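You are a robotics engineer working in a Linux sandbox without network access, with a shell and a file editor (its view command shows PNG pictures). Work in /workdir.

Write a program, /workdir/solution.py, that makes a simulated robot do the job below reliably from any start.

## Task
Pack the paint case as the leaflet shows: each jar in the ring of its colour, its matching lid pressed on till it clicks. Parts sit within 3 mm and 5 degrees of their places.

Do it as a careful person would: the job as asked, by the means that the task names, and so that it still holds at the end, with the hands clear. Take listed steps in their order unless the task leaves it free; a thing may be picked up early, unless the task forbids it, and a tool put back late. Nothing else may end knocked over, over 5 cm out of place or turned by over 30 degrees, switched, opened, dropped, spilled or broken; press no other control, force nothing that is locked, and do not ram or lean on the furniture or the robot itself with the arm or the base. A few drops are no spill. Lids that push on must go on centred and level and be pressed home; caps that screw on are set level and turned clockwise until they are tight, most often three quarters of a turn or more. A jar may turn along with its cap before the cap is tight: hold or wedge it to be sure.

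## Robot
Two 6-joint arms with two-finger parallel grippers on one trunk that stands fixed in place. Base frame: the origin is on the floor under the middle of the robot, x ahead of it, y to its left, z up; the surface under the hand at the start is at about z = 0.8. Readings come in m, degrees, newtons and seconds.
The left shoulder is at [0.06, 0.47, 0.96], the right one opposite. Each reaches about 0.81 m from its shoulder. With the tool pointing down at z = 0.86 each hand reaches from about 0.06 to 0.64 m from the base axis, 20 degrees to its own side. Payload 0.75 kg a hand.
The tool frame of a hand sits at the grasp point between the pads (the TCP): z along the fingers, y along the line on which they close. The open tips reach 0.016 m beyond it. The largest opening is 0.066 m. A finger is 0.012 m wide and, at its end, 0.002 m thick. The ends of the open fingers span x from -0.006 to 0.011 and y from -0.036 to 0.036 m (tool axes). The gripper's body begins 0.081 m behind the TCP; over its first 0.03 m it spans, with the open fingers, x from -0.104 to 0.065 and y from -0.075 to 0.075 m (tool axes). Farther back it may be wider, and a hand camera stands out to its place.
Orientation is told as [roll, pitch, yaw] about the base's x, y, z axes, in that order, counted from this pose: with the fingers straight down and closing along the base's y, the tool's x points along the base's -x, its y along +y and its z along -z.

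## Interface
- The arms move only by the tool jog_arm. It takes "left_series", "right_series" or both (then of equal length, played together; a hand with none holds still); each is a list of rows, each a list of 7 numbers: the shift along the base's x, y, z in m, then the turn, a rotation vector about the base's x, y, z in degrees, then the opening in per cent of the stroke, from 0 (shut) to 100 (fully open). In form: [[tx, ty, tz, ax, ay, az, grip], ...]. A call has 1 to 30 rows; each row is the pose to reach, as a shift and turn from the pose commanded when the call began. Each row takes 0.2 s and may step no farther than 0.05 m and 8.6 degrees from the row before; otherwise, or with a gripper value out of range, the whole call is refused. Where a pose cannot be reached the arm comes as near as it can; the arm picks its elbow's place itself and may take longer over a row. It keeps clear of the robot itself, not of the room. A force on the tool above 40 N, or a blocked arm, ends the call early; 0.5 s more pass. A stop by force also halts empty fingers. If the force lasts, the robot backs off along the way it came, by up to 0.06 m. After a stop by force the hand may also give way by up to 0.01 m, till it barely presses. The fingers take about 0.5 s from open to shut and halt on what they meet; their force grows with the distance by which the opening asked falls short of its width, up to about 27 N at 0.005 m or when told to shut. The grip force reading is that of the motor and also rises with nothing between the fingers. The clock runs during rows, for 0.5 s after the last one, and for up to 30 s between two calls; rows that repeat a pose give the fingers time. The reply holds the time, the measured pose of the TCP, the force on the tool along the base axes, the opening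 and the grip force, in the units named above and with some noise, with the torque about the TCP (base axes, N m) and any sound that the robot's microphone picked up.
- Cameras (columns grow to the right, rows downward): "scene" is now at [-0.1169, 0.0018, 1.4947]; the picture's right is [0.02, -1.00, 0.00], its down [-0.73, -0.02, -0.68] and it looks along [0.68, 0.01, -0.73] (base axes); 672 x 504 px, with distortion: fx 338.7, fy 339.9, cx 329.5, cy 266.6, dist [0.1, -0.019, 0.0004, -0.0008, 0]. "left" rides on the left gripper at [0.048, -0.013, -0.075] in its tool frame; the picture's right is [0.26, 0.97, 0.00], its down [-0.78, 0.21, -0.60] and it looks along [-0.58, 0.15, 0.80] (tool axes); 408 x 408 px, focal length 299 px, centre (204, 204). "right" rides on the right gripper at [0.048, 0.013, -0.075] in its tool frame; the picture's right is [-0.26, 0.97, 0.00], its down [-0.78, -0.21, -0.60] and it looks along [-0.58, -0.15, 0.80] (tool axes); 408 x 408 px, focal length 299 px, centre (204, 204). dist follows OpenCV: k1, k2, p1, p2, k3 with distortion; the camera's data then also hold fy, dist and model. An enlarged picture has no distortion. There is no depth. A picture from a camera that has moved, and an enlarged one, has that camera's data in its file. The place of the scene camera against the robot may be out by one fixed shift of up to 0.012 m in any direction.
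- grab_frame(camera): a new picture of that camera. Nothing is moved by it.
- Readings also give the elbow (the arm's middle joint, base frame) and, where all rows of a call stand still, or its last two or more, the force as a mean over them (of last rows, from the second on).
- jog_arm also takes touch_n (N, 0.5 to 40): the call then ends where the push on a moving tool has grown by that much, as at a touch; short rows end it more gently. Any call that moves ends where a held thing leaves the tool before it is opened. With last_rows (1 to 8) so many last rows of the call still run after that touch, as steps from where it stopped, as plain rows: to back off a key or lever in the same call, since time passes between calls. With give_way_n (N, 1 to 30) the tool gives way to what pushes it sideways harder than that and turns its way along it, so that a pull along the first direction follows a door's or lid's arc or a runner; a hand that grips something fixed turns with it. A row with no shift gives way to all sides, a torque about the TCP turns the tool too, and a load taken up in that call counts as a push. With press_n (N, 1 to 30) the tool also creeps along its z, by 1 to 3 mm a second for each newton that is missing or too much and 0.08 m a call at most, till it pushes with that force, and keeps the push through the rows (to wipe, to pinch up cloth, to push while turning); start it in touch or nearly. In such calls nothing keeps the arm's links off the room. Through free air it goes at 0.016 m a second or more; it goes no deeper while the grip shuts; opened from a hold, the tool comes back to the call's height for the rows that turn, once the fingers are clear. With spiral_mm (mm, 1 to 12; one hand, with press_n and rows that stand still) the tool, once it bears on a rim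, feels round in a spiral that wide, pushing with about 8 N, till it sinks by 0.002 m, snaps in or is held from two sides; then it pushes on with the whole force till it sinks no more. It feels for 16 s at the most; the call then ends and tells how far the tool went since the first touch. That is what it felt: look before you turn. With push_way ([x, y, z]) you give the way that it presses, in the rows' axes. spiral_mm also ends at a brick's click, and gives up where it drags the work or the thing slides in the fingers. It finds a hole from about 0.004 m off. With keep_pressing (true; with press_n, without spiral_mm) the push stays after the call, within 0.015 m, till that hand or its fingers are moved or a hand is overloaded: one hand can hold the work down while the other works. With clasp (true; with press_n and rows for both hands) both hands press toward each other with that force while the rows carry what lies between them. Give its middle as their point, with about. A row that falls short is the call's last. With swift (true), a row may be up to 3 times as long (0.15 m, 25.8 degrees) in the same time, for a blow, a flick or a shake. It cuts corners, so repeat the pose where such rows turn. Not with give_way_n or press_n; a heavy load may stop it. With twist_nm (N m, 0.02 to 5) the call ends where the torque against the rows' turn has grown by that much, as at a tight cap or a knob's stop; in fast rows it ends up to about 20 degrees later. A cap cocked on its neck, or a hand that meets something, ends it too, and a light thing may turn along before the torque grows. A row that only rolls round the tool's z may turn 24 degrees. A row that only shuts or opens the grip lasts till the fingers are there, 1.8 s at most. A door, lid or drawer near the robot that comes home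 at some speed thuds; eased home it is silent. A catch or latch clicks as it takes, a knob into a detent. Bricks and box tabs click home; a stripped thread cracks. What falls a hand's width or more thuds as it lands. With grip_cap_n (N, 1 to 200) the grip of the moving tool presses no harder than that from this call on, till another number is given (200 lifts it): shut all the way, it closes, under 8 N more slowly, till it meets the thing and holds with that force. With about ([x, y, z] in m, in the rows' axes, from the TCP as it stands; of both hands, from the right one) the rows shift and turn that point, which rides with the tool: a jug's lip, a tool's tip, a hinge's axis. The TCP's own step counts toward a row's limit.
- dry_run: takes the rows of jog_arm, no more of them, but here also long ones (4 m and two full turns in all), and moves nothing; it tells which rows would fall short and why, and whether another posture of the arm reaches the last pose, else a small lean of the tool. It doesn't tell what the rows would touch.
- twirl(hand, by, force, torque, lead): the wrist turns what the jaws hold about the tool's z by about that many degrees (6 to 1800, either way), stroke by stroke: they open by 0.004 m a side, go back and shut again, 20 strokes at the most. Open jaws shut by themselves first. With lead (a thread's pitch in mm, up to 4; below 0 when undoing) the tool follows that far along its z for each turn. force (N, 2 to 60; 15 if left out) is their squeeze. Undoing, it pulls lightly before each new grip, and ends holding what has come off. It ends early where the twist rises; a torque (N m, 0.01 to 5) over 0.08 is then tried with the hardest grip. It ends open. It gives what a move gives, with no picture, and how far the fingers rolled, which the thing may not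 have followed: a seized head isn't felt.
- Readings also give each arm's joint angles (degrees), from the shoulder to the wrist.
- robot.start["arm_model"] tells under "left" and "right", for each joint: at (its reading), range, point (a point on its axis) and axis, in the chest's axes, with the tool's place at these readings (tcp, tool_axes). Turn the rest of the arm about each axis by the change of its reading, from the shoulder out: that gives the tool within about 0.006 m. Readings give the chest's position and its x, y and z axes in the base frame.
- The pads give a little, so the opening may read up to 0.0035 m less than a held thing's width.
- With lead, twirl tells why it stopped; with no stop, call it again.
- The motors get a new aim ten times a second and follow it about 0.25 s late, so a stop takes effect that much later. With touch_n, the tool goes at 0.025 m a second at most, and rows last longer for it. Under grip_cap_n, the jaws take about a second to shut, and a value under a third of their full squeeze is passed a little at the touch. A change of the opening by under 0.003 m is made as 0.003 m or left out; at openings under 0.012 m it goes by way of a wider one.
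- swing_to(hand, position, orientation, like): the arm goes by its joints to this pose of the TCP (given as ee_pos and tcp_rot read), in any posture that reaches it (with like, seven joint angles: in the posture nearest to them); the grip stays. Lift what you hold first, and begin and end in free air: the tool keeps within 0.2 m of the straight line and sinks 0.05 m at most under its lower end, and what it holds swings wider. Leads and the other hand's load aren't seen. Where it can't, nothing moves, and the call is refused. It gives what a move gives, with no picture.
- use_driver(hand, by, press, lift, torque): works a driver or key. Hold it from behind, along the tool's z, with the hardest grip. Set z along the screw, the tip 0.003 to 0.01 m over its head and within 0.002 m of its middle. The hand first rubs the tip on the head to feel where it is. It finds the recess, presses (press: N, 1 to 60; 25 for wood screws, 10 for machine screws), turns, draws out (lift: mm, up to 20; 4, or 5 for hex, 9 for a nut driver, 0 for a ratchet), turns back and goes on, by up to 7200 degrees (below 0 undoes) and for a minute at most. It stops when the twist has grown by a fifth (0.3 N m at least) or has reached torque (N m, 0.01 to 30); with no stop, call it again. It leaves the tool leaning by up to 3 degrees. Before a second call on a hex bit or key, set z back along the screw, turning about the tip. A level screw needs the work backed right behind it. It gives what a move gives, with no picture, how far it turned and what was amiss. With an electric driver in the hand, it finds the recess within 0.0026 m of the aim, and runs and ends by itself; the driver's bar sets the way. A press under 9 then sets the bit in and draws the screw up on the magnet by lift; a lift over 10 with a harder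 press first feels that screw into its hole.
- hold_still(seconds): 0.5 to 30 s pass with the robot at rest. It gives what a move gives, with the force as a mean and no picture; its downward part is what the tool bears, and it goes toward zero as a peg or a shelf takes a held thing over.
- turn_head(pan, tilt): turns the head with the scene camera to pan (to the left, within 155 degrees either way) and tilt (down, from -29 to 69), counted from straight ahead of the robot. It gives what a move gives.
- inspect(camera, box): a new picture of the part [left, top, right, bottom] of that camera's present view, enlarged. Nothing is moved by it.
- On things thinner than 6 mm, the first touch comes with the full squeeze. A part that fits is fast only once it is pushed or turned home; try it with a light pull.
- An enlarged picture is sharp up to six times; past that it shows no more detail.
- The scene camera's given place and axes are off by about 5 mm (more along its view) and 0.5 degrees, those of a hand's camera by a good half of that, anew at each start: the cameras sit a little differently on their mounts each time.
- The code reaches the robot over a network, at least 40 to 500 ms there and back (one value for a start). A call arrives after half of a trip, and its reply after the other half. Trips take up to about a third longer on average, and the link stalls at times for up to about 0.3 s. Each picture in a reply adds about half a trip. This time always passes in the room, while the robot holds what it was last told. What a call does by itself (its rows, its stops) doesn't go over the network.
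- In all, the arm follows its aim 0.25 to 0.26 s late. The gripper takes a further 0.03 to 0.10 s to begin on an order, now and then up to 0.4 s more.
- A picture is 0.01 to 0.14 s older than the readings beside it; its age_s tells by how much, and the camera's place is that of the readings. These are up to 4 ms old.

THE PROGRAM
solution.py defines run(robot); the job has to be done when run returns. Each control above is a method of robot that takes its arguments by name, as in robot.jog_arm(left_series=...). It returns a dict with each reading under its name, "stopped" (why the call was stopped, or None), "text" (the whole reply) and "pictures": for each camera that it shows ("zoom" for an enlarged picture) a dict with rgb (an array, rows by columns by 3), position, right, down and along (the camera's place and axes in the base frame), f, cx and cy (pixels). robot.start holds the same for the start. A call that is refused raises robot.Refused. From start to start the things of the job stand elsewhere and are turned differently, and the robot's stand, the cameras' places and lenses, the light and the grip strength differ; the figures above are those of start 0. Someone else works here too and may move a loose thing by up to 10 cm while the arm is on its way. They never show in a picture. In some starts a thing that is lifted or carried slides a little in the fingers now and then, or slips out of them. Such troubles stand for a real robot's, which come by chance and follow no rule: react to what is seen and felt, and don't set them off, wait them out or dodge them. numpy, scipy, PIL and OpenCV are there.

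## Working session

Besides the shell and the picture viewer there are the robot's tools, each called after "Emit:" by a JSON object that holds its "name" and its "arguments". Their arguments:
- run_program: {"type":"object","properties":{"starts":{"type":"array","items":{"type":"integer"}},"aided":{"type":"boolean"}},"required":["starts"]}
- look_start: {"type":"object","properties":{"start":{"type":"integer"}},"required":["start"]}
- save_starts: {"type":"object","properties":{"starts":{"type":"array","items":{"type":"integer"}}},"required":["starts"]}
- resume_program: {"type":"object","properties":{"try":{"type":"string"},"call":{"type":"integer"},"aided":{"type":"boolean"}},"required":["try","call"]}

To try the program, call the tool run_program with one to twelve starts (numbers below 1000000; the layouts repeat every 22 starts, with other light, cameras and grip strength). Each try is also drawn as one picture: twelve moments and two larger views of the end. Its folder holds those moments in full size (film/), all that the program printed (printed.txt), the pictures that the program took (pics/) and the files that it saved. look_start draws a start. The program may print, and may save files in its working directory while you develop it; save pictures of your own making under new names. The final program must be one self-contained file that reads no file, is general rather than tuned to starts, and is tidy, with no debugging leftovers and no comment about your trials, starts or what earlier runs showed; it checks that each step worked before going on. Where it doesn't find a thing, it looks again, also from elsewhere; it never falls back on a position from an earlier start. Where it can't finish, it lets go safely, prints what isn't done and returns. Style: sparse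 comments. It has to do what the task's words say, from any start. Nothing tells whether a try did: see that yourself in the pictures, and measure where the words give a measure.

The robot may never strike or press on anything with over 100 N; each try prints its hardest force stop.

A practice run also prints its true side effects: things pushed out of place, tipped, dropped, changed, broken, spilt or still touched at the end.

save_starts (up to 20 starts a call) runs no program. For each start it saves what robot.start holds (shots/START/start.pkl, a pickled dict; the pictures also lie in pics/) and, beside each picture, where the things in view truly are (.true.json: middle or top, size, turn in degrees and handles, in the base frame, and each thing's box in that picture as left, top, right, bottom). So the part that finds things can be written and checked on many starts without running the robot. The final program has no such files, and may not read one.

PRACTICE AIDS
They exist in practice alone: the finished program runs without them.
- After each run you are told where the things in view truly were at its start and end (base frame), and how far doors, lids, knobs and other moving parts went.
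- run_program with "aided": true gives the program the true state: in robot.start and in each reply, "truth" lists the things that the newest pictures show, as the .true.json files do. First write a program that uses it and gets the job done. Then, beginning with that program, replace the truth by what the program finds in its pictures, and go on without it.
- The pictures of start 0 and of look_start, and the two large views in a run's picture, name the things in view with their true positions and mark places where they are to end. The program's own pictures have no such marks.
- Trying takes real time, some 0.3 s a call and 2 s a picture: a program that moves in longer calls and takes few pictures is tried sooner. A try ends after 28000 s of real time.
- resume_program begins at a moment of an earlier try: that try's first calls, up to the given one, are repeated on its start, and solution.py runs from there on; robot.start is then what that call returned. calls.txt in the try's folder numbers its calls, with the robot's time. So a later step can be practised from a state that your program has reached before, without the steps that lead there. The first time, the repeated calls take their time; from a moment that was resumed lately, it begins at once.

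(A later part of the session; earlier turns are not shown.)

```bash
cd /workdir; cat src/a_geom.py src/b_shapes.py src/c_models.py
```

```text
"""Packs the paint case: two dividers, four tools, six jars and their lids."""
import copy
import functools
import itertools

import cv2
import numpy as np
from scipy.spatial import ConvexHull, KDTree

MM = 1e-3
DEG = np.pi / 180
TABLE = 0.8
BOARD = 8 * MM
UP = np.array([0.0, 0.0, 1.0])


class Trouble(Exception):
    """A step did not work; the hands are in a state from which it can be tried again."""


# ---------------------------------------------------------------- poses

def unit(v):
    return v / (np.linalg.norm(v, axis=-1, keepdims=True) + 1e-12)


def rot(v):
    return cv2.Rodrigues(np.asarray(v, float))[0]


def rotvec(R):
    v = np.array([R[2, 1] - R[1, 2], R[0, 2] - R[2, 0], R[1, 0] - R[0, 1]]) / 2
    sine, cosine = np.linalg.norm(v), (np.trace(R) - 1) / 2
    if sine < 1e-6:
        return v if cosine > 0 else cv2.Rodrigues(np.ascontiguousarray(R))[0].ravel()
    return v * np.arctan2(sine, cosine) / sine


def rx(a):
    return rot([a, 0, 0])


def ry(a):
    return rot([0, a, 0])


def rz(a):
    return rot([0, 0, a])


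def pose(R=None, p=(0, 0, 0)):
    T = np.eye(4)
    if R is not None:
        T[:3, :3] = R
    T[:3, 3] = p
    return T


def inv(T):
    return pose(T[:3, :3].T, -T[:3, :3].T @ T[:3, 3])


def carry(T, X):
    return X @ T[:3, :3].T + T[:3, 3]


def twist(d):
    return pose(rot(d[3:]), d[:3])


def untwist(T):
    return np.r_[T[:3, 3], rotvec(T[:3, :3])]


def adjoint(T):
    A = np.zeros((6, 6))
    A[:3, :3] = A[3:, 3:] = T[:3, :3]
    A[:3, 3:] = np.cross(np.eye(3), T[:3, 3]) @ T[:3, :3]
    return A


def shifted(T, d):
    T = T.copy()
    T[..., :3, 3] += d
    return T


def raised(T, dz):
    return shifted(T, UP * dz)


def between(A, B, s):
    turn = rotvec(B[:3, :3] @ A[:3, :3].T)
    return pose(rot(turn * s) @ A[:3, :3], A[:3, 3] + (B[:3, 3] - A[:3, 3]) * s)


def gap(A, B):
    return np.linalg.norm(A[:3, 3] - B[:3, 3]), np.linalg.norm(rotvec(A[:3, :3].T @ B[:3, :3]))


def aligning(a, b):
    """The smallest rotation that takes direction a to direction b."""
    axis = np.cross(a, b)
    return rot(unit(axis) * np.arctan2(np.linalg.norm(axis), a @ b))


def tilt(T):
    return np.arccos(np.clip(T[2, 2], -1, 1))


def heading(v):
    return np.arctan2(v[1], v[0])


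def wrap(a):
    return (a + np.pi) % (2 * np.pi) - np.pi


def spread(shift, turn):
    return np.diag(np.r_[np.broadcast_to(shift, 3), np.broadcast_to(turn, 3)] ** 2)


def ramp(x, lo, hi):
    return np.clip((x - lo) / (hi - lo), 0, 1)


# ---------------------------------------------------------------- colours and shapes

# hue (middle and half width, degrees), saturation and value ranges
PAINTS = {
    'red': (2, 11, .45, 1.2, .14, 1.2), 'yellow': (44, 8, .58, 1.2, .22, 1.2),
    'lemon': (51, 13, .42, 1.2, .30, 1.2), 'green': (132, 28, .32, 1.2, .10, 1.2),
    'blue': (229, 18, .30, 1.2, .12, 1.2), 'white': (0, 200, -1, .20, .37, 1.2),
    'black': (0, 200, -1, .48, -1, .32), 'jet': (0, 200, -1, .48, -1, .32),
    'neck': (0, 200, -1, .22, .26, 1.2), 'grey': (0, 200, -1, .24, .16, .80),
    'teal': (145, 45, .14, .62, .12, 1.2), 'pink': (14, 14, .12, .48, .18, 1.2),
    'amber': (22, 7, .65, 1.2, .15, 1.2), 'walnut': (17, 13, .16, .76, .07, .40),
    'birch': (38, 6, .30, .62, .22, 1.2), 'beech': (28, 7, .46, .88, .13, 1.2),
    'china': (0, 200, -1, .34, .22, 1.2), 'pine': (160, 40, .15, .70, .04, .30),
    'wood': (34, 13, .22, .70, .30, 1.2), 'lit birch': (42, 10, .22, .44, .20, 1.2),
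    'slat': (38, 6, .30, .62, .22, 1.2), 'lit walnut': (17, 13, .16, .76, .07, .40),
    'lit pink': (14, 14, .12, .48, .18, 1.2), 'mauve': (2, 19, .08, .30, .20, .60),
    'chalk': (0, 200, -1, .14, .62, 1.2), 'any': (0, 200, -1, 2, -1, 2),
}
PAINT = {name: i for i, name in enumerate(PAINTS)}
PAINT_TABLE = np.array(list(PAINTS.values()), np.float32)
LIT = np.array([PAINT.get('lit ' + name, i) for name, i in PAINT.items()])
SHEEN = np.array([PAINT[{'lit walnut': 'mauve', 'lit pink': 'chalk'}.get(name, name)] for name in PAINTS])
OUTSIDE = -1
NEUTRALS = {'grey': np.array([.57, .56, .52]), 'white': np.array([.99, 1, 1.025])}


def likeness(hsv, paint):
    """How well colours fit a paint, from 0 to 1."""
    hue, width, s0, s1, v0, v1 = np.moveaxis(PAINT_TABLE[paint], -1, 0)
    h, s, v = np.moveaxis(hsv, -1, 0)
    off = np.abs((h - hue + 180) % 360 - 180)
    # In glare, a yellow lid turns pale and a black one grey.
    if np.any(glare := paint == PAINT['lemon']):
        s = s + .14 * glare * ramp(h, 42, 47)
    fits = (ramp(off, width + 5, width - 1) * ramp(s, s0 - .10, s0 + .02) * ramp(s, s1 + .10, s1 - .02)
            * ramp(v, v0 - .08, v0 + .02) * ramp(v, v1 + .10, v1 - .02))
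    if np.any(glare := paint == PAINT['jet']):
        fits = np.maximum(fits, glare * ramp(s, .3, .2) * ramp(v, .72, .6) * np.where(abs(h - 210) < 50, .8, .4))
    if np.any(SHEEN[paint] != paint):
        fits = np.maximum(fits, likeness(hsv, SHEEN[paint]))
    return fits


class Shape:
    """A rigid shape, held as samples of its edges and its skin and as solids that hide things."""

    def __init__(self, pitch=2 * MM, rounding=0.0):
        self.pitch, self.rounding = pitch, rounding
        self.creases, self.patches, self.cones, self.blocks, self.hulls, self.turned = [], [], [], [], [], []

    def add_edge(self, P, along, n1, n2, d1, d2, paint1, paint2, weight):
        cols = [np.broadcast_to(v, P.shape) for v in (P, along, n1, n2, d1, d2)]
        self.creases.append(np.hstack(cols + [np.tile([PAINT[paint1], PAINT[paint2], weight], (len(P), 1))]))

    def add_skin(self, P, normal, paint, weight=1):
        self.patches.append(np.hstack([P, np.broadcast_to(normal, P.shape),
                                       np.tile([PAINT[paint], weight], (len(P), 1))]))

    def steps(self, length, pitch=None):
        n = max(1, int(round(length / (pitch or self.pitch))))
        return ((np.arange(n) + .5) / n)[:, None]

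    def line(self, a, b, n1, n2, paint1, paint2=None, weight=1, convex=True):
        a, b, n1, n2 = (np.array(v, float) for v in (a, b, n1, n2))
        a, b, side = a * MM, b * MM, -1 if convex else 1
        self.add_edge(a + (b - a) * self.steps(np.linalg.norm(b - a)), unit(b - a), n1, n2,
                      side * unit(n2 - n1 * (n1 @ n2)), side * unit(n1 - n2 * (n1 @ n2)),
                      paint1, paint2 or paint1, weight)
        return self

    def block(self, lo, hi, paint=None, edges=False):
        lo, hi, E = np.array(lo, float), np.array(hi, float), np.eye(3)
        inset = self.rounding / MM
        self.blocks.append(((lo + .4 * inset) * MM, (hi - .4 * inset) * MM))
        for i, side in itertools.product(range(3), (0, 1)) if paint else ():
            j, k = (i + 1) % 3, (i + 2) % 3
            n, base = E[i] * (2 * side - 1), lo + E[i] * (hi - lo) * side
            U, V = np.meshgrid(*(self.steps((hi - lo)[m] * MM, 2.5 * self.pitch) for m in (j, k)))
            self.add_skin((base + (np.outer(U, E[j]) + np.outer(V, E[k])) * (hi - lo)) * MM, n, paint)
            for other in (0, 1) if edges else ():
                n2 = E[j] * (2 * other - 1)
                a = base + E[j] * (hi - lo) * other - (n + n2) * inset
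                self.line(a + E[k] * inset, a + E[k] * (hi - lo - inset), n, n2, paint, weight=.3 if inset else 1)
        return self

    def lathe(self, profile, at=(0, 0), solid=True):
        """Profile rows: radius, height, paint and weight of the face that follows, weight of the crease."""
        at = np.r_[at, 0] * MM
        pts = np.array([row[:2] for row in profile], float) * MM
        ways = unit(np.diff(pts, axis=0))
        for i, (r, z) in enumerate(pts[:-1]):
            paint, trust, crease = profile[i][2:]
            if r > 0 and i > 0:
                a = 2 * np.pi * self.steps(2 * np.pi * r)
                out = np.hstack([np.cos(a), np.sin(a), 0 * a])
                (r1, z1), (r2, z2) = ways[i - 1], ways[i]
                self.add_edge(at + out * r + UP * z, np.cross(UP, out), out * z1 - UP * r1, out * z2 - UP * r2,
                              -out * r1 - UP * z1, out * r2 + UP * z2, profile[i - 1][2], paint, crease)
            length = np.linalg.norm(pts[i + 1] - pts[i])
            rings = pts[i] + (pts[i + 1] - pts[i]) * self.steps(length, 2 * self.pitch)
            for radius, height in rings if paint != 'any' else ():
                a = 2 * np.pi * self.steps(2 * np.pi * radius, 2 * self.pitch)
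                out = np.hstack([np.cos(a), np.sin(a), 0 * a])
                self.add_skin(at + out * radius + UP * height, out * ways[i, 1] - UP * ways[i, 0], paint,
                              trust * length / len(rings) / (2 * self.pitch))
            if ways[i, 1] > .15 and solid:
                for radius, height in pts[i] + (pts[i + 1] - pts[i]) * self.steps(length):
                    self.cones.append([radius, height, ways[i, 1], -ways[i, 0], PAINT[paint], trust])
        if solid:
            rising = np.r_[True, np.diff(np.maximum.accumulate(pts[:, 1])) > 0]
            rising = rising | np.r_[rising[1:], False]
            self.turned = pts[rising][1:] + np.outer(np.arange(rising.sum() - 1), [0, 1e-7])
        return self

    def hull(self, corners):
        self.hulls.append(ConvexHull(np.array(corners) * MM).equations)
        return self

    def done(self):
        self.creases = np.vstack(self.creases)
        self.patches = np.random.default_rng(0).permutation(np.vstack(self.patches + [np.zeros((0, 8))]))
        self.cones = np.array(self.cones).reshape(-1, 6)
        self.cloud = np.vstack([self.creases[:, :3], self.patches[:, :3]])
        self.lo, self.hi = self.cloud.min(0), self.cloud.max(0)
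        self.middle, self.radius = (self.lo + self.hi) / 2, np.linalg.norm(self.hi - self.lo) / 2
        self.round = len(self.turned) > 0
        self.paints = np.unique(self.patches[:, 6]).astype(int)
        return self

    def topped(self, paint):
        """Gives the faces that look upward a paint of their own."""
        for rows, normal, column in ((self.patches, 5, 6), (self.creases, 8, 18), (self.creases, 11, 19)):
            rows[rows[:, normal] > .5, column] = PAINT[paint]
        self.paints = np.unique(self.patches[:, 6]).astype(int)
        return self

    def edges(self, eye):
        """Rows of point, tangent, way inward, paint inside, paint outside, weight, step of the normal."""
        P, along, n1, n2, d1, d2 = np.split(self.creases[:, :18], 6, axis=1)
        p1, p2, weight = self.creases[:, 18:].T
        sight = unit(eye - P)
        c1, c2 = (n1 * sight).sum(1), (n2 * sight).sum(1)
        both = (c1 > 0) & (c2 > 0)
        first = np.where(both, c1 > c2, c1 > 0)[:, None]
        if self.rounding:
            grazing = n1 * abs(c2[:, None]) + n2 * abs(c1[:, None])
            P = P + self.rounding * unit(np.where(both[:, None], n1 + n2, grazing))
        rows = np.column_stack([
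            P, along, np.where(first, d1, d2), np.where(first[:, 0], p1, p2),
            np.where(both, np.where(first[:, 0], p2, p1), OUTSIDE), np.where(both, weight, 1),
            np.where(first, n1 - n2, n2 - n1) * both[:, None]])
        rows = rows[((c1 > 0) | (c2 > 0)) & (rows[:, 11] > 0)]
        r, z, nr, nz, paint, trust = self.cones.T
        cosine = (r - nz * (eye[2] - z) / nr) / (np.hypot(eye[0], eye[1]) + 1e-9)
        for side in (1, -1):
            a = heading(eye) + side * np.arccos(np.clip(cosine, -1, 1))
            out = np.c_[np.cos(a), np.sin(a), 0 * a]
            rim = np.column_stack([out * r[:, None] + np.outer(z, UP), np.outer(nr, UP) - out * nz[:, None],
                                   -out * nr[:, None] - np.outer(nz, UP), paint, 0 * a + OUTSIDE, trust, 0 * out])
            rows = np.vstack([rows, rim[abs(cosine) < .98]])
        return rows

    def hides(self, X, eye, slack):
        """Whether the lines from the points X to the eye pass through the shape, grown by -slack."""
        ray = eye - X
        ray = np.where(abs(ray) < 1e-9, 1e-9, ray)

        def span(lo, hi):
            a, b = (lo + slack - X) / ray, (hi - slack - X) / ray
            return np.maximum(np.minimum(a, b).max(1), 0), np.minimum(np.maximum(a, b).min(1), 1)

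        hidden = np.zeros(len(X), bool)
        for lo, hi in self.blocks:
            hidden |= np.less(*span(lo, hi))
        for planes in self.hulls:
            rate = ray @ planes[:, :3].T
            t = -(X @ planes[:, :3].T + planes[:, 3] + slack) / np.where(abs(rate) < 1e-12, 1e-12, rate)
            hidden |= np.where(rate < 0, t, 0).max(1).clip(0) < np.where(rate >= 0, t, 1).min(1)
        if self.round:
            t0, t1 = span(self.lo, self.hi)
            near = np.flatnonzero(t0 < t1)
            t = t0[near, None] + (t1 - t0)[near, None] * np.linspace(0, 1, 24) ** 1.5
            Y = X[near, None] + ray[near, None] * t[..., None]
            limit = np.interp(Y[..., 2], self.turned[:, 1], self.turned[:, 0])
            hidden[near] |= (np.hypot(Y[..., 0], Y[..., 1]) < limit - slack).any(1)
        return hidden


# The case's frame: x along it toward the compartments, y away from its label; in mm.
RIM, FLOOR, INSERT, GROOVE = 35, 9, 24.5, 3.6
RINGS = {'white': (-120, 32), 'yellow': (-62, 32), 'red': (-4, 32),
         'green': (-120, -32), 'blue': (-62, -32), 'black': (-4, -32)}
BAYS = {'muller': (62, 35), 'bottle': (124, 35), 'cup': (62, -35), 'soap': (124, -35)}
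CROSSING = 93


def case_shape():
    s = Shape(2.5 * MM)
    X, Y, Z = np.eye(3)
    for colour, at in RINGS.items():
        s.lathe([(27, INSERT, 'grey', 1, 0), (25, INSERT, colour, 1, 1), (19.2, INSERT, 'any', 0, 0),
                 (18.6, INSERT)], at, solid=False)
    s.block((-160, -75, 0), (160, 75, FLOOR)).block((-152, -67, 0), (26, 67, INSERT))
    s.block((-160, -75, 0), (-152, 75, RIM)).block((26, -67, 0), (30, 67, RIM)).block((156, -75, 0), (160, 75, RIM))
    for v in (-1, 1):
        s.block((-160, min(71 * v, 75 * v), 0), (160, max(71 * v, 75 * v), RIM))
        s.line((-160, 75 * v, RIM), (160, 75 * v, RIM), Z, Y * v, 'beech')
        s.line((160 * v, -75, RIM), (160 * v, 75, RIM), Z, X * v, 'beech')
        s.line((-152, 67 * v, INSERT), (26, 67 * v, INSERT), Z, -Y * v, 'grey', 'beech', .5, convex=False)
        s.line((-150, 67 * v, RIM), (24, 67 * v, RIM), Z, -Y * v, 'beech')
        s.line((-63 + 89 * v, -65, RIM), (-63 + 89 * v, 65, RIM), Z, -X * v, 'beech')
        for w in (-1, 1):
            s.line((160 * w, 75 * v, 2), (160 * w, 75 * v, RIM), X * w, Y * v, 'beech', weight=.3)
            u0, u1, far = CROSSING + GROOVE * w, CROSSING + 59 * w, 160 if w > 0 else -160
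            s.block((min(u0, far), min(67 * v, 71 * v), 0), (max(u0, far), max(67 * v, 71 * v), RIM))
            s.line((u0, 67 * v, RIM), (u1, 67 * v, RIM), Z, -Y * v, 'beech')
            s.line((u0, 67 * v, FLOOR), (u1, 67 * v, FLOOR), Z, -Y * v, 'beech', weight=.5, convex=False)
            s.line((u0, 67 * v, RIM), (u0, 71 * v, RIM), Z, -X * w, 'beech')
            s.line((u0, 67 * v, FLOOR + 2), (u0, 67 * v, RIM), -Y * v, -X * w, 'beech', weight=.5)
            v0, v1, u2 = GROOVE * v, 67 * v, CROSSING + 63 * w
            s.block((min(u1, u2), min(v0, v1), 0), (max(u1, u2), max(v0, v1), RIM))
            s.line((u1, v0, RIM), (u1, v1, RIM), Z, -X * w, 'beech')
            s.line((u1, v0, FLOOR), (u1, v1, FLOOR), Z, -X * w, 'beech', weight=.5, convex=False)
            s.line((u1, v0, RIM), (u2, v0, RIM), Z, -Y * v, 'beech')
            s.line((u1, v0, FLOOR + 2), (u1, v0, RIM), -X * w, -Y * v, 'beech', weight=.5)
    return s.done()


def divider_shape(length, paint, notch_up):
    s = Shape()
    X, Y, Z = np.eye(3)
    h, t, notch, face = length / 2, 2.82, 3.9, 1 if notch_up else -1
    mouth, back = 20 + 20 * face, 20 - 20 * face
    s.block((-notch, -t, min(20, back)), (notch, t, max(20, back)), paint)
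    for u in (-1, 1):
        s.block((min(u * notch, u * h), -t, 0), (max(u * notch, u * h), t, 40), paint)
        s.line((-h, t * u, back), (h, t * u, back), -Z * face, Y * u, paint)
        s.line((-notch, t * u, 20), (notch, t * u, 20), Z * face, Y * u, paint)
        s.line((u * h, -t, back), (u * h, t, back), -Z * face, X * u, paint)
        s.line((u * h, -t, mouth), (u * h, t, mouth), Z * face, X * u, paint)
        s.line((u * notch, -t, mouth), (u * notch, t, mouth), Z * face, -X * u, paint)
        for v in (-1, 1):
            s.line((u * notch, t * v, mouth), (u * h, t * v, mouth), Z * face, Y * v, paint)
            s.line((u * h, t * v, 0), (u * h, t * v, 40), X * u, Y * v, paint, weight=.4)
            s.line((u * notch, t * v, 20), (u * notch, t * v, mouth), -X * u, Y * v, paint, weight=.4)
    return s.done().topped('lit ' + paint)


def jar_shape(c):
    return Shape().lathe([(0, 0, c, 1, 0), (17, 0, c, .3, 0), (17.9, 1, c, .4, 0), (17.9, 36, c, 1, 0),
                          (16.1, 37.9, 'neck', 1, 1), (16.1, 45.5, 'neck', 1, 0), (15.6, 46, 'neck', 1, 0),
                          (13.7, 46, c, 1, .3 if c == 'white' else 1), (0, 46)]).done()


def lid_shape(c):
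    top = {'yellow': 'lemon', 'black': 'jet'}.get(c, c)
    return Shape().lathe([(0, 0, c, 1, 0), (18.85, 0, c, .4, .5), (18.85, 11.6, c, 1, .1), (18, 12.6, top, 1, .65),
                          (0, 12.6)]).done()


def muller_shape():
    return Shape().lathe([(r, z, 'teal', 1, 0) for r, z in (
        (0, 0), (21.3, 0), (22.6, 1.5), (22.6, 11.4), (11, 26.9), (11, 52.2), (13.8, 57.7), (14.6, 62), (13.7, 66.5),
        (11.5, 70.8), (8, 73.1), (0, 73.1))]).done()


def bottle_shape():
    body = [(0, 0, .5), (20, 0, .3), (21.4, 2, .4), (21.2, 50, 1), (19.9, 54, 1), (15.6, 60, 1), (9, 66, 1)]
    return Shape().lathe([(r, z, 'amber', trust, 0) for r, z, trust in body] + [
        (9, 70, 'black', 1, 0), (10.8, 70, 'black', 1, 1), (10.8, 85.2, 'black', 1, 0), (9.8, 86.2, 'black', 1, 0),
        (0, 86.2)]).done()


def cup_shape():
    return Shape().lathe([(0, 0, 'china', 1, 0), (20.5, 0, 'china', .6, 0), (21.5, 1.5, 'china', .7, 0),
                          (23, 55, 'white', 1, 1), (20, 55, 'any', 1, 1), (19.9, 50)]).done()


def soap_shape():
    return Shape(rounding=2.8 * MM).block((-21, -21, 0), (21, 21, 58), 'pink', edges=True).done().topped('lit pink')


def mill_shape():
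    return Shape(4 * MM).lathe([(0, 0, 'pine', 1, 0), (64, 0, 'pine', 1, 0), (64, 12, 'pine', 1, 0),
                                (40, 12.1, 'any', 0, 0), (40, 36, 'any', 0, 0), (57.5, 45, 'white', 1, 0),
                                (33, 45.1, 'any', 0, 0), (32, 80, 'any', 0, 0), (28, 80.1, 'any', 0, 0),
                                (28, 112, 'amber', .5, 0), (16, 112.1, 'any', 0, 0), (16, 170, 'any', 0, 0),
                                (0, 170)]).done()


def rack_shape():
    s = Shape(5 * MM)
    for k in range(6):
        s.block((-119, -97 + 34.5 * k, 90), (119, -75.5 + 34.5 * k, 100), 'slat', edges=True)
    for u in (-112, 98):
        s.block((u, -97, 0), (u + 14, 97, 90), 'slat', edges=True)
    return s.done()


# A finger in the tool's frame, y counted from its pad: rows of z, least and most x, least and most y.
FINGER = np.array([(16, -1.2, 8.6, 0, 1.7), (-35, -19.5, 19.5, 4, 23.5)])
KNUCKLE = np.array([(-37, -18, 20, 5, 24), (-45, -20, 26, 6, 28), (-56, -21, 27, 6, 29), (-80, -21, 20, 6, 29)])
HAND = [((-32, -75, -104), (34, 75, -79)), ((34, -26, -98), (66, 26, -70)), ((-112, -24, -140), (-55, 24, -86)),
        ((-55, -26, -215), (34, 26, -104))]
PINCH, FINGERTIP = np.array([3.7, 0, 11]) * MM, np.array([3.7, 0, 16]) * MM


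def corners(rows, side, width):
    return np.array([(x, side * (width / MM / 2 + y), z) for z, *rest in rows for x in rest[:2] for y in rest[2:]])


def finger_shape(width):
    s = Shape()
    for side in (-1, 1):
        s.hull(corners(FINGER, side, width)).hull(corners(KNUCKLE, side, width))
        b, _, a, c, B, D, A, C = corners([FINGER[0], (-35, -19.1, 19.2, 4.8, 22.8)], side, width)
        inward, near, far = np.array([0, -side, 0]), unit(np.cross(A - a, C - a)), unit(np.cross(B - b, D - b))
        near, far, out = near * np.sign(near[0]), -far * np.sign(far[0]), unit(np.cross(C - c, D - c))
        s.line(c, C, near, out * np.sign(out[1]) * side, 'black').line(b, B, far, inward, 'black')
        s.line(a, b, UP, inward, 'black').line(a, c, UP, near, 'black')
    return s.done()


def solid(boxes):
    s = Shape(6 * MM)
    for lo, hi in boxes:
        s.block(lo, hi, 'black', edges=True)
    return s.done()


HAND_SHAPE = solid(HAND)
LINK_SHAPE = solid([((-35, -35, -20), (35, 35, 320))])


def hand_points(width):
    """Points on the outside of the gripper, the fingertips' first."""
    rows = [FINGER[0] + (FINGER[1] - FINGER[0]) * s for s in (0, .1, .22, .36, .52, .74, 1)] + list(KNUCKLE[1:3])
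    rings = [corners([row], side, width) for row in rows for side in (-1, 1)]
    rings += [(ring + ring[[1, 3, 0, 2]]) / 2 for ring in rings[4:]]
    faces = [np.array(list(itertools.product(*(np.linspace(a, b, int((b - a) / 18) + 2) for a, b in zip(lo, hi)))))
             for lo, hi in HAND]
    faces = [f[(f[:, 2] == hi[2]) | ((f[:, 0] == lo[0]) | (f[:, 0] == hi[0])) & (abs(f[:, 1]) == hi[1])]
             for f, (lo, hi) in zip(faces, HAND)]
    return np.vstack(rings + faces) * MM
```

```bash
cd /workdir; cat src/d_vision.py src/e_belief.py
```

```text
# ---------------------------------------------------------------- pictures

def camera_pose(shot):
    U, _, V = np.linalg.svd(np.array([shot['right'], shot['down'], shot['along']], float).T)
    return pose(U @ V, shot['position'])


def sample(image, uv):
    uv = (uv - .5).astype(np.float32)
    flat = uv.reshape(-1, 1, 2) if uv.ndim == 2 else uv
    out = cv2.remap(image, flat, None, cv2.INTER_LINEAR, borderMode=cv2.BORDER_REPLICATE)
    return out[:, 0] if uv.ndim == 2 else out


def slopes(image):
    """How the light changes to the right and downward."""
    light = np.sqrt(image + .03)
    return [cv2.Sobel(light, cv2.CV_32F, *way, scale=1 / 8) for way in ((1, 0), (0, 1))]


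def edginess(rgb):
    """At half size, how much an image shows an edge across each of eight directions."""
    dx, dy = slopes(rgb)
    xx, xy, yy = ((a * b).sum(2) for a, b in ((dx, dx), (dx, dy), (dy, dy)))
    angles = np.arange(8, dtype=np.float32) * np.pi / 8
    across = (c * c * xx + 2 * c * s * xy + s * s * yy for c, s in zip(np.cos(angles), np.sin(angles)))
    return np.array([cv2.dilate(g / (g + .018 ** 2) * (xx + yy < 1.2 * g), None)[::2, ::2] for g in across])


def developed(rgb, gain):
    """Balanced colours from 0 to about 1. Where warm colours are burnt out, the red that was lost is made good."""
    rgb = (rgb / 255).astype(np.float32)
    red, green, blue = np.moveaxis(rgb, -1, 0)
    red += .35 * np.maximum(green - blue, 0) * ramp(red, .94, .99) * ramp(green, .75, .95)
    return rgb * (gain + (gain.max() - gain) * ramp(rgb.min(2, keepdims=True), .85, .98)).astype(np.float32)


def stitch(shots, gain):
    """Joins pictures of one camera at one scale and one exposure; gives the whole, its focal length and centre."""
    f = float(np.median([s['f'] for s in shots]))
    boxes = np.array([(np.r_[0, 0, s['rgb'].shape[1::-1]] - 2 * [s['cx'], s['cy']]) * f / s['f'] for s in shots])
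    corner = boxes[:, :2].min(0)
    size = tuple(round(v) for v in boxes[:, 2:].max(0) - corner)
    whole, filled, tile = np.zeros(size[::-1] + (3,), np.float32), np.zeros(size[::-1], bool), None
    middles = (boxes[:, :2] + boxes[:, 2:]) / 2 - corner
    for i in np.argsort(np.linalg.norm(middles - np.array(size) / 2, axis=1)):
        s, k = shots[i], f / shots[i]['f']
        M = np.c_[np.eye(2) * k, (.5 - np.array([s['cx'], s['cy']])) * k - corner - .5]
        tile = cv2.warpAffine(developed(s['rgb'], gain), M, size, dst=tile)
        area = cv2.warpAffine(np.ones(s['rgb'].shape[:2], np.float32), M, size) > .999
        shared = area & filled
        if shared.sum() > 200:
            tile *= whole[shared].mean() / tile[shared].mean()
        np.copyto(whole, tile, where=(area & ~filled)[..., None])
        filled |= area
    return whole, f, -corner


class Picture:
    """An undistorted picture, made of one shot or more; arm is the arm that carries its camera, if any."""

    def __init__(self, shots, gain, arm=None):
        self.shots, self.arm = shots, arm
        rgb, self.f, self.centre = stitch(shots, gain)
        self.rgb = cv2.GaussianBlur(rgb, (0, 0), .8, dst=rgb)
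        self.size = np.array(self.rgb.shape[1::-1])
        self.coarse = cv2.cvtColor(self.rgb[::2, ::2].copy(), cv2.COLOR_RGB2HSV)

    def project(self, X):
        return X[..., :2] / np.maximum(X[..., 2:], 1e-3) * self.f + self.centre

    def ray(self, uv):
        d = (np.asarray(uv) - self.centre) / self.f
        return unit(np.concatenate([d, np.ones(d.shape[:-1] + (1,))], -1))

    def holds(self, uv, margin=3):
        return ((uv > margin) & (uv < self.size - margin)).all(-1)

    def colour(self, uv):
        ij = np.clip(uv.astype(int), 0, self.size - 1)
        rgb = self.rgb[ij[..., 1], ij[..., 0]]
        return cv2.cvtColor(rgb.reshape(1, -1, 3), cv2.COLOR_RGB2HSV).reshape(rgb.shape) if rgb.size else rgb

    def gradient(self, uv):
        """The slopes of the light at these pixels, as a mean over their first axis."""
        left, top = corner = np.clip(uv.min((0, 1, 2)).astype(int) - 3, 0, self.size - 3)
        right, bottom = np.maximum(uv.max((0, 1, 2)).astype(int) + 4, corner + 3)
        return [sum(sample(g, at - corner) for at in uv) / len(uv) for g in slopes(self.rgb[top:bottom, left:right])]

    def ridges(self):
        """Edginess against that of the surroundings. It is worked out in bands, to spare memory."""
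        bands = [edginess(self.rgb[max(top - 2, 0):top + 66])[:, int(top > 0):][:, :32]
                 for top in range(0, self.size[1], 64)]
        return [cv2.GaussianBlur(m, (0, 0), 1.2) - cv2.GaussianBlur(m, (0, 0), 8) for m in map(np.vstack, zip(*bands))]

    def thumbnail(self):
        return np.log(self.rgb[::2, ::2] + .05), self.f, self.centre

    def unchanged(self, earlier, f, centre):
        """At half size, where the picture agrees with the thumbnail of an earlier one from the same place."""
        now, k = self.thumbnail()[0], self.f / f
        M = np.c_[np.eye(2) * k, (self.centre - k * centre) / 2]
        earlier = cv2.warpAffine(earlier, M, now.shape[1::-1], borderMode=cv2.BORDER_REPLICATE)
        now -= np.median(now - earlier)
        now -= cv2.blur(np.clip(now - earlier, -.1, .1), (81, 81))
        beyond = np.maximum(now - cv2.dilate(earlier, None), cv2.erode(earlier, None) - now).max(2)
        return cv2.dilate(cv2.GaussianBlur(beyond.clip(0, .1), (0, 0), 1.5), None, iterations=4) < .035

    def blend(self, uv):
        return cv2.cvtColor(sample(self.rgb, uv), cv2.COLOR_RGB2HSV)


class Sight:
    """A shape as one picture should show it. Poses are in the camera's frame."""

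    def __init__(self, pic, shape, up, screens=()):
        self.pic, self.shape, self.up, self.screens = pic, shape, up, screens

    def seen(self, T, P):
        X = carry(T, P)
        ok = (X[:, 2] > .02) & self.pic.holds(self.pic.project(X))
        ok[ok] = ~self.shape.hides(P[ok], inv(T)[:3, 3], .4 * MM)
        for shape, S, slack in self.screens:
            back = inv(S)
            ok[ok] = ~shape.hides(carry(back, X[ok]), back[:3, 3], slack)
        return ok

    def outline(self, T, most=500):
        """The edge samples in view, their pixels, and their outward normals in the picture."""
        E = self.shape.edges(inv(T)[:3, 3])
        E = E[self.seen(T, E[:, :3])]
        E[:, 9] = self.lit(T, E[:, 9], np.cross(E[:, 3:6], E[:, 6:9]))
        uv = self.pic.project(carry(T, E[:, :3]))
        along, inward = (self.pic.project(carry(T, E[:, :3] + E[:, k:k + 3] * 1e-4)) - uv for k in (3, 6))
        normal = unit(along[:, ::-1] * [1, -1])
        normal *= np.where((normal * inward).sum(1) > 0, -1, 1)[:, None]
        scale = np.linalg.norm(along, axis=1) * self.shape.pitch / 1e-4
        E[:, 11] *= np.minimum(scale / 2.5, 1)
        keep = slice(None) if len(E) <= most else np.linspace(0, len(E) - 1, most).astype(int)
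        return E[keep], uv[keep], normal[keep]

    def skin(self, T, most=600):
        S = self.shape.patches
        facing = (S[:, 3:6] * unit(inv(T)[:3, 3] - S[:, :3])).sum(1)
        keep = np.flatnonzero(facing > .15)[:most]
        S, facing = S[keep], facing[keep]
        ok = self.seen(T, S[:, :3])
        return self.pic.project(carry(T, S[ok, :3])), self.lit(T, S[ok, 6], S[ok, 3:6]), S[ok, 7] * facing[ok]

    def lit(self, T, paint, normal):
        """Some paints are paler where they face the light from above."""
        level = abs(normal @ T[:3, :3].T @ self.up) > .6
        return np.where(level, LIT[paint.astype(int)], paint).astype(int)

    def jacobian(self, T, P, normal):
        X = carry(T, P)
        row = np.c_[normal, -(normal * X[:, :2]).sum(1) / X[:, 2]] * self.pic.f / X[:, 2:] @ T[:3, :3]
        return np.c_[row, np.cross(P, row)]

    def candidates(self, T, E, uv, normal, reach):
        """The likeliest edges along each normal: their offsets in pixels and their merit."""
        pic = self.pic
        t = np.arange(-np.ceil(reach) - 1, np.ceil(reach) + 1.1, .5)
        across, along = normal[:, None], normal[:, None, ::-1] * [1, -1]
        pts = uv[:, None] + across * t[:, None]
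        dx, dy = pic.gradient(np.array([pts + along * k for k in (-1.2, 0, 1.2)]))
        slope = dx * across[..., :1] + dy * across[..., 1:]
        g = np.linalg.norm(slope, axis=2)
        askew = np.linalg.norm(dx * along[..., :1] + dy * along[..., 1:], axis=2)
        inside, outside = E[:, 9:10].astype(int), E[:, 10:11].astype(int)
        within, beyond = pic.blend(pts - across * 1.8), pic.blend(pts + across * 1.8)
        fits = np.maximum(likeness(within, inside), likeness(pic.blend(pts - across * 3.5), inside) * .8)
        merit = g ** 2 / (g ** 2 + .012 ** 2) * ramp(askew / (g + 1e-6), .9, .35) * (.3 + .7 * fits)
        merit *= np.where(outside == OUTSIDE, 1 - .3 * likeness(beyond, inside), .3 + .7 * likeness(beyond, outside))
        # Of two faces of one stuff, the one that looks upward is the brighter.
        step = (E[:, 12:15] @ T[:3, :3].T @ self.up)[:, None]
        merit *= np.where((LIT[inside] == LIT[outside]) & (abs(step) > .4) & (slope.sum(2) * step > 0), .15, 1)
        merit *= .5 + .5 * g / (cv2.dilate(g.astype(np.float32), np.ones((1, 13), np.uint8)) + 1e-6)
        a, b, c = g[:, :-2], g[:, 1:-1], g[:, 2:]
        merit = (merit * pic.holds(pts, 2))[:, 1:-1] * ((b > a) & (b >= c))
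        where = t[1:-1] + .25 * (a - c) / np.minimum(a - 2 * b + c, -1e-9)
        best = np.argsort(-merit, axis=1)[:, :2 + int(reach / 4)]
        merit = np.take_along_axis(merit, best, 1)
        return np.take_along_axis(where, best, 1) * (merit > 0), merit

    def doubt(self, T, cov):
        """How many pixels the shape may lie from where it is expected."""
        P = np.repeat(self.shape.cloud[::40], 2, 0)
        P = P[self.pic.holds(self.pic.project(carry(T, P)), -60) & (carry(T, P)[:, 2] > .02)]
        J = self.jacobian(T, P, np.tile(np.eye(2), (len(P) // 2, 1)))
        return np.sqrt(np.percentile(np.einsum('ni,ij,nj->n', J, cov, J), 80)) if len(P) else 0.0

    def hunt(self, T0, cov):
        """A rough twist of T0 that lays the shape on its colours."""
        rng, pic, S = np.random.default_rng(0), self.pic, self.shape.patches
        S = S[(S[:, 3:6] * unit(inv(T0)[:3, 3] - S[:, :3])).sum(1) > .2][:300]
        paints, index = np.unique(S[:, 6].astype(int), return_inverse=True)
        paint_maps = [m - np.sqrt(m.mean()) * .5 for m in (likeness(pic.coarse, paint) for paint in paints)]
        root, doubt = np.linalg.cholesky(cov).T, self.doubt(T0, cov)

        def cover(steps, maps):
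            uv = pic.project(carry(T0, S[:, :3] + steps[:, None, :3] + np.cross(steps[:, None, 3:], S[:, :3])))
            ij = np.clip(uv.astype(int), 0, pic.size - 1) // 2
            return (maps[index, ij[..., 1], ij[..., 0]] * pic.holds(uv)) @ S[:, 7] / S[:, 7].sum()

        steps = rng.standard_normal((3000, 6)) @ root * 1.3
        for scale in (.4, .25, .15, .08, .04, 0):
            blurred = np.array([cv2.GaussianBlur(m, (0, 0), .7 + doubt * scale / 3) for m in paint_maps])
            score = np.concatenate([cover(some, blurred) for some in np.split(steps, len(steps) // 200)])
            score -= .001 * ((steps @ np.linalg.inv(root)) ** 2).sum(1)
            best = steps[np.argsort(-score)[:20]]
            steps = np.repeat(best, 40, 0) + rng.standard_normal((800, 6)) @ root * scale
        return best[0]

    def fit(self, T0, cov, start=None, widest=22):
        """The twist of T0 that best lays the shape on the picture, its information, and the share confirmed."""
        prior = np.linalg.inv(cov)
        d = np.zeros(6) if start is None else start
        for stage in range(4):
            T = T0 @ twist(d)
            E, uv, normal = self.outline(T, 500 if stage else 260)
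            if len(E) < 15:
                return d, np.zeros((6, 6)), 0.0
            J, weight = self.jacobian(T, E[:, :3], normal), E[:, 11]
            doubt = np.sqrt(np.percentile(np.einsum('ni,ij,nj->n', J, cov, J), 80))
            reach = np.clip(2.7 * doubt + 1, 3, widest) if stage == 0 else (4, 2.5, 2)[stage - 1]
            where, merit = self.candidates(T, E, uv, normal, reach)
            trust = min(1, 24 / weight.sum())
            steps = np.zeros((1, 6))

            def votes(sigma):
                return merit * np.exp(-.5 * ((where - (steps @ J.T)[..., None]) / sigma) ** 2)

            def worth(sigma):
                return (np.log(votes(sigma).sum(2) + .08) @ weight * trust
                        - .5 * np.einsum('ki,ij,kj->k', d + steps, prior, d + steps))

            sigmas = (1.2, .8, .6) if stage == 1 else (.7, .5, .5)
            if stage == 0:
                rng = np.random.default_rng(0)
                steps = rng.standard_normal((int(60 + 25 * reach), 6)) @ np.linalg.cholesky(cov).T
                steps *= np.linspace(0, 1.4, len(steps))[:, None] ** .5
                wide = max(1.2, reach / 5)
                steps = steps[np.argsort(-worth(wide))[:14]]
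                sigmas = np.geomspace(wide, 1, 7)
            for sigma in sigmas:
                v = votes(sigma)
                v /= v.sum(2, keepdims=True) + .08
                w = weight * trust / sigma ** 2
                info = np.einsum('kn,ni,nj->kij', v.sum(2) * w, J, J, optimize=True)
                steps = np.linalg.solve(info + prior, (((v * where).sum(2) * w) @ J - d @ prior)[..., None])[..., 0]
            best = int(np.argmax(worth(sigmas[-1])))
            d = untwist(twist(d) @ twist(steps[best]))
        blur = np.hypot(.25, .12 * MM * self.pic.f / np.linalg.norm(T[:3, 3]))
        share = np.minimum(votes(.9)[0].sum(1) / .5, 1) @ weight / weight.sum()
        return d, info[0] * (.5 / blur) ** 2 * .6, float(share)

    def locate(self, T, cov, far=12, asides=()):
        """Like fit; the shape is also sought at shifts along its y and, if it may be far pixels off, by its colours."""
        doubt = self.doubt(T, cov)
        starts = [np.r_[0, y, 0, 0, 0, 0] for y in asides] + ([self.hunt(T, cov)] if doubt > far else [])
        fits = [self.fit(T, cov, start) for start in [None] + starts]
        if doubt > 3:
            fits = [self.fit(T, cov, d, widest=4) for d, _, _ in fits]
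        return max(fits, key=lambda f: f[2] * self.painted(T @ twist(f[0])) ** .5)

    def spilt(self, T):
        """The share of the outline beyond which the shape's colour goes on."""
        E, uv, normal = self.outline(T)
        outer = (E[:, 10] == OUTSIDE) & (E[:, 9] != PAINT['any'])
        return likeness(self.pic.colour(uv + 6 * normal), E[:, 9].astype(int)) @ outer / (outer.sum() + 1e-9)

    def reversed(self, T):
        """How much a vessel seems to lie end for end: a mouth has shade in it, and a bottom is evenly lit."""
        facing = unit(inv(T)[:3, 3] - self.shape.middle)[2]
        disc = np.mgrid[-1:1:15j, -1:1:15j].reshape(2, -1).T
        disc = disc[np.hypot(*disc.T) <= 1] * self.shape.hi[0] * .72
        uv = self.pic.project(carry(T, np.c_[disc, np.full(len(disc), self.shape.hi[2] * (facing > 0))]))
        dark, bright = np.percentile(self.pic.colour(uv)[:, 2], [8, 92])
        even = ramp(dark / (bright + 1e-6), .55, .8)
        return ramp(abs(facing), .1, .3) * (even if facing > 0 else 1 - even)

    def notched(self, T):
        """How much of a divider's notch shows as edges."""
        E, uv, normal = self.outline(T, 9999)
        notch = (abs(E[:, 0]) < 4 * MM) & (abs(E[:, 5]) > .9)
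        if not notch.any():
            return 0.0
        return self.candidates(T, E[notch], uv[notch], normal[notch], 2)[1].max(1) @ E[notch, 11]

    def painted(self, T, shaded=False):
        """The share of the skin in view that has its colour; in the shade, it may be half as bright."""
        uv, paint, weight = self.skin(T)
        hsv = self.pic.colour(uv)
        return max(float(likeness(hsv * [1, 1, gain], paint) @ weight / (weight.sum() + 1e-9))
                   for gain in (1, 2)[:1 + shaded])


# ---------------------------------------------------------------- what is believed

class Belief:
    """One Kalman filter over the errors of the cameras, the arms and the things, six numbers each."""
    SIZE = 6 * 32

    def __init__(self):
        self.P = np.zeros((self.SIZE, self.SIZE))
        self.parts = []

    def origin(self):
        return np.eye(4), np.zeros((6, self.SIZE))

    def relate(self, eye, body):
        """The pose of one frame in another, and how its twist depends on the errors."""
        H = adjoint(inv(body[0])) @ (body[1] - eye[1])
        return inv(eye[0]) @ body[0], H, H @ self.P @ H.T + 1e-12 * np.eye(6)

    def learn(self, H, S, d, info, floor):
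        blur = np.linalg.inv(np.eye(6) + info @ floor)
        prior = np.linalg.inv(S)
        after = np.linalg.inv(prior + blur @ info)
        K = self.P @ H.T @ prior
        change = K @ after @ blur @ (prior + info) @ d
        self.P -= K @ (S - after) @ K.T
        self.P = (self.P + self.P.T) / 2
        for part in self.parts:
            part.value = part.value @ twist(change[part.span])


class Part:
    """An uncertain pose within a belief. A frame is a pose with its Jacobian."""

    def __init__(self, belief, value, cov):
        self.belief, self.span = belief, slice(6 * len(belief.parts), 6 * len(belief.parts) + 6)
        belief.parts.append(self)
        self.value = None
        self.reset(value, cov)

    def fade(self, keep, cov):
        P = self.belief.P
        P[self.span] *= keep
        P[:, self.span] *= keep
        P[self.span, self.span] += cov

    def reset(self, value, cov):
        self.value = value
        self.fade(0, cov)

    def loosen(self, shift, turn):
        self.fade(1, spread(shift, turn))

    def after(self, frame):
        T, J = frame[0] @ self.value, frame[1].copy()
        J[:, self.span] += adjoint(T)
        return T, J


class Thing(Part):
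    """A loose thing. Its pose is kept relative to its holder: a hand, the case, or nothing."""

    def __init__(self, belief, name, shape, turns=0, grips=()):
        super().__init__(belief, None, np.zeros((6, 6)))
        self.name, self.shape, self.grips, self.turns = name, shape, grips, turns
        self.kind = name.split()[-1] if ' ' in name else 'tool' if grips else name
        self.value, self.holder, self.known = np.eye(4), None, False
        self.checked, self.fast, self.home = False, False, None
        self.last, self.hints, self.refuted, self.shunned, self.bumps = None, [], [], [], []

    def frame(self):
        return self.after(self.holder.frame() if self.holder else self.belief.origin())

    @property
    def pose(self):
        return (self.holder.pose if self.holder else np.eye(4)) @ self.value

    @property
    def upright(self):
        return tilt(self.pose) < (15 if self.kind == 'divider' else 6) * DEG

    def put(self, T, cov, holder=None):
        self.holder, self.known = holder, True
        self.reset(inv(holder.pose) @ T if holder else T, cov)

    def forget(self, refuted=False):
        self.last, self.hints, self.holder, self.known = self.pose[:2, 3], [], None, False
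        if refuted:
            self.refuted.append(self.last)
```

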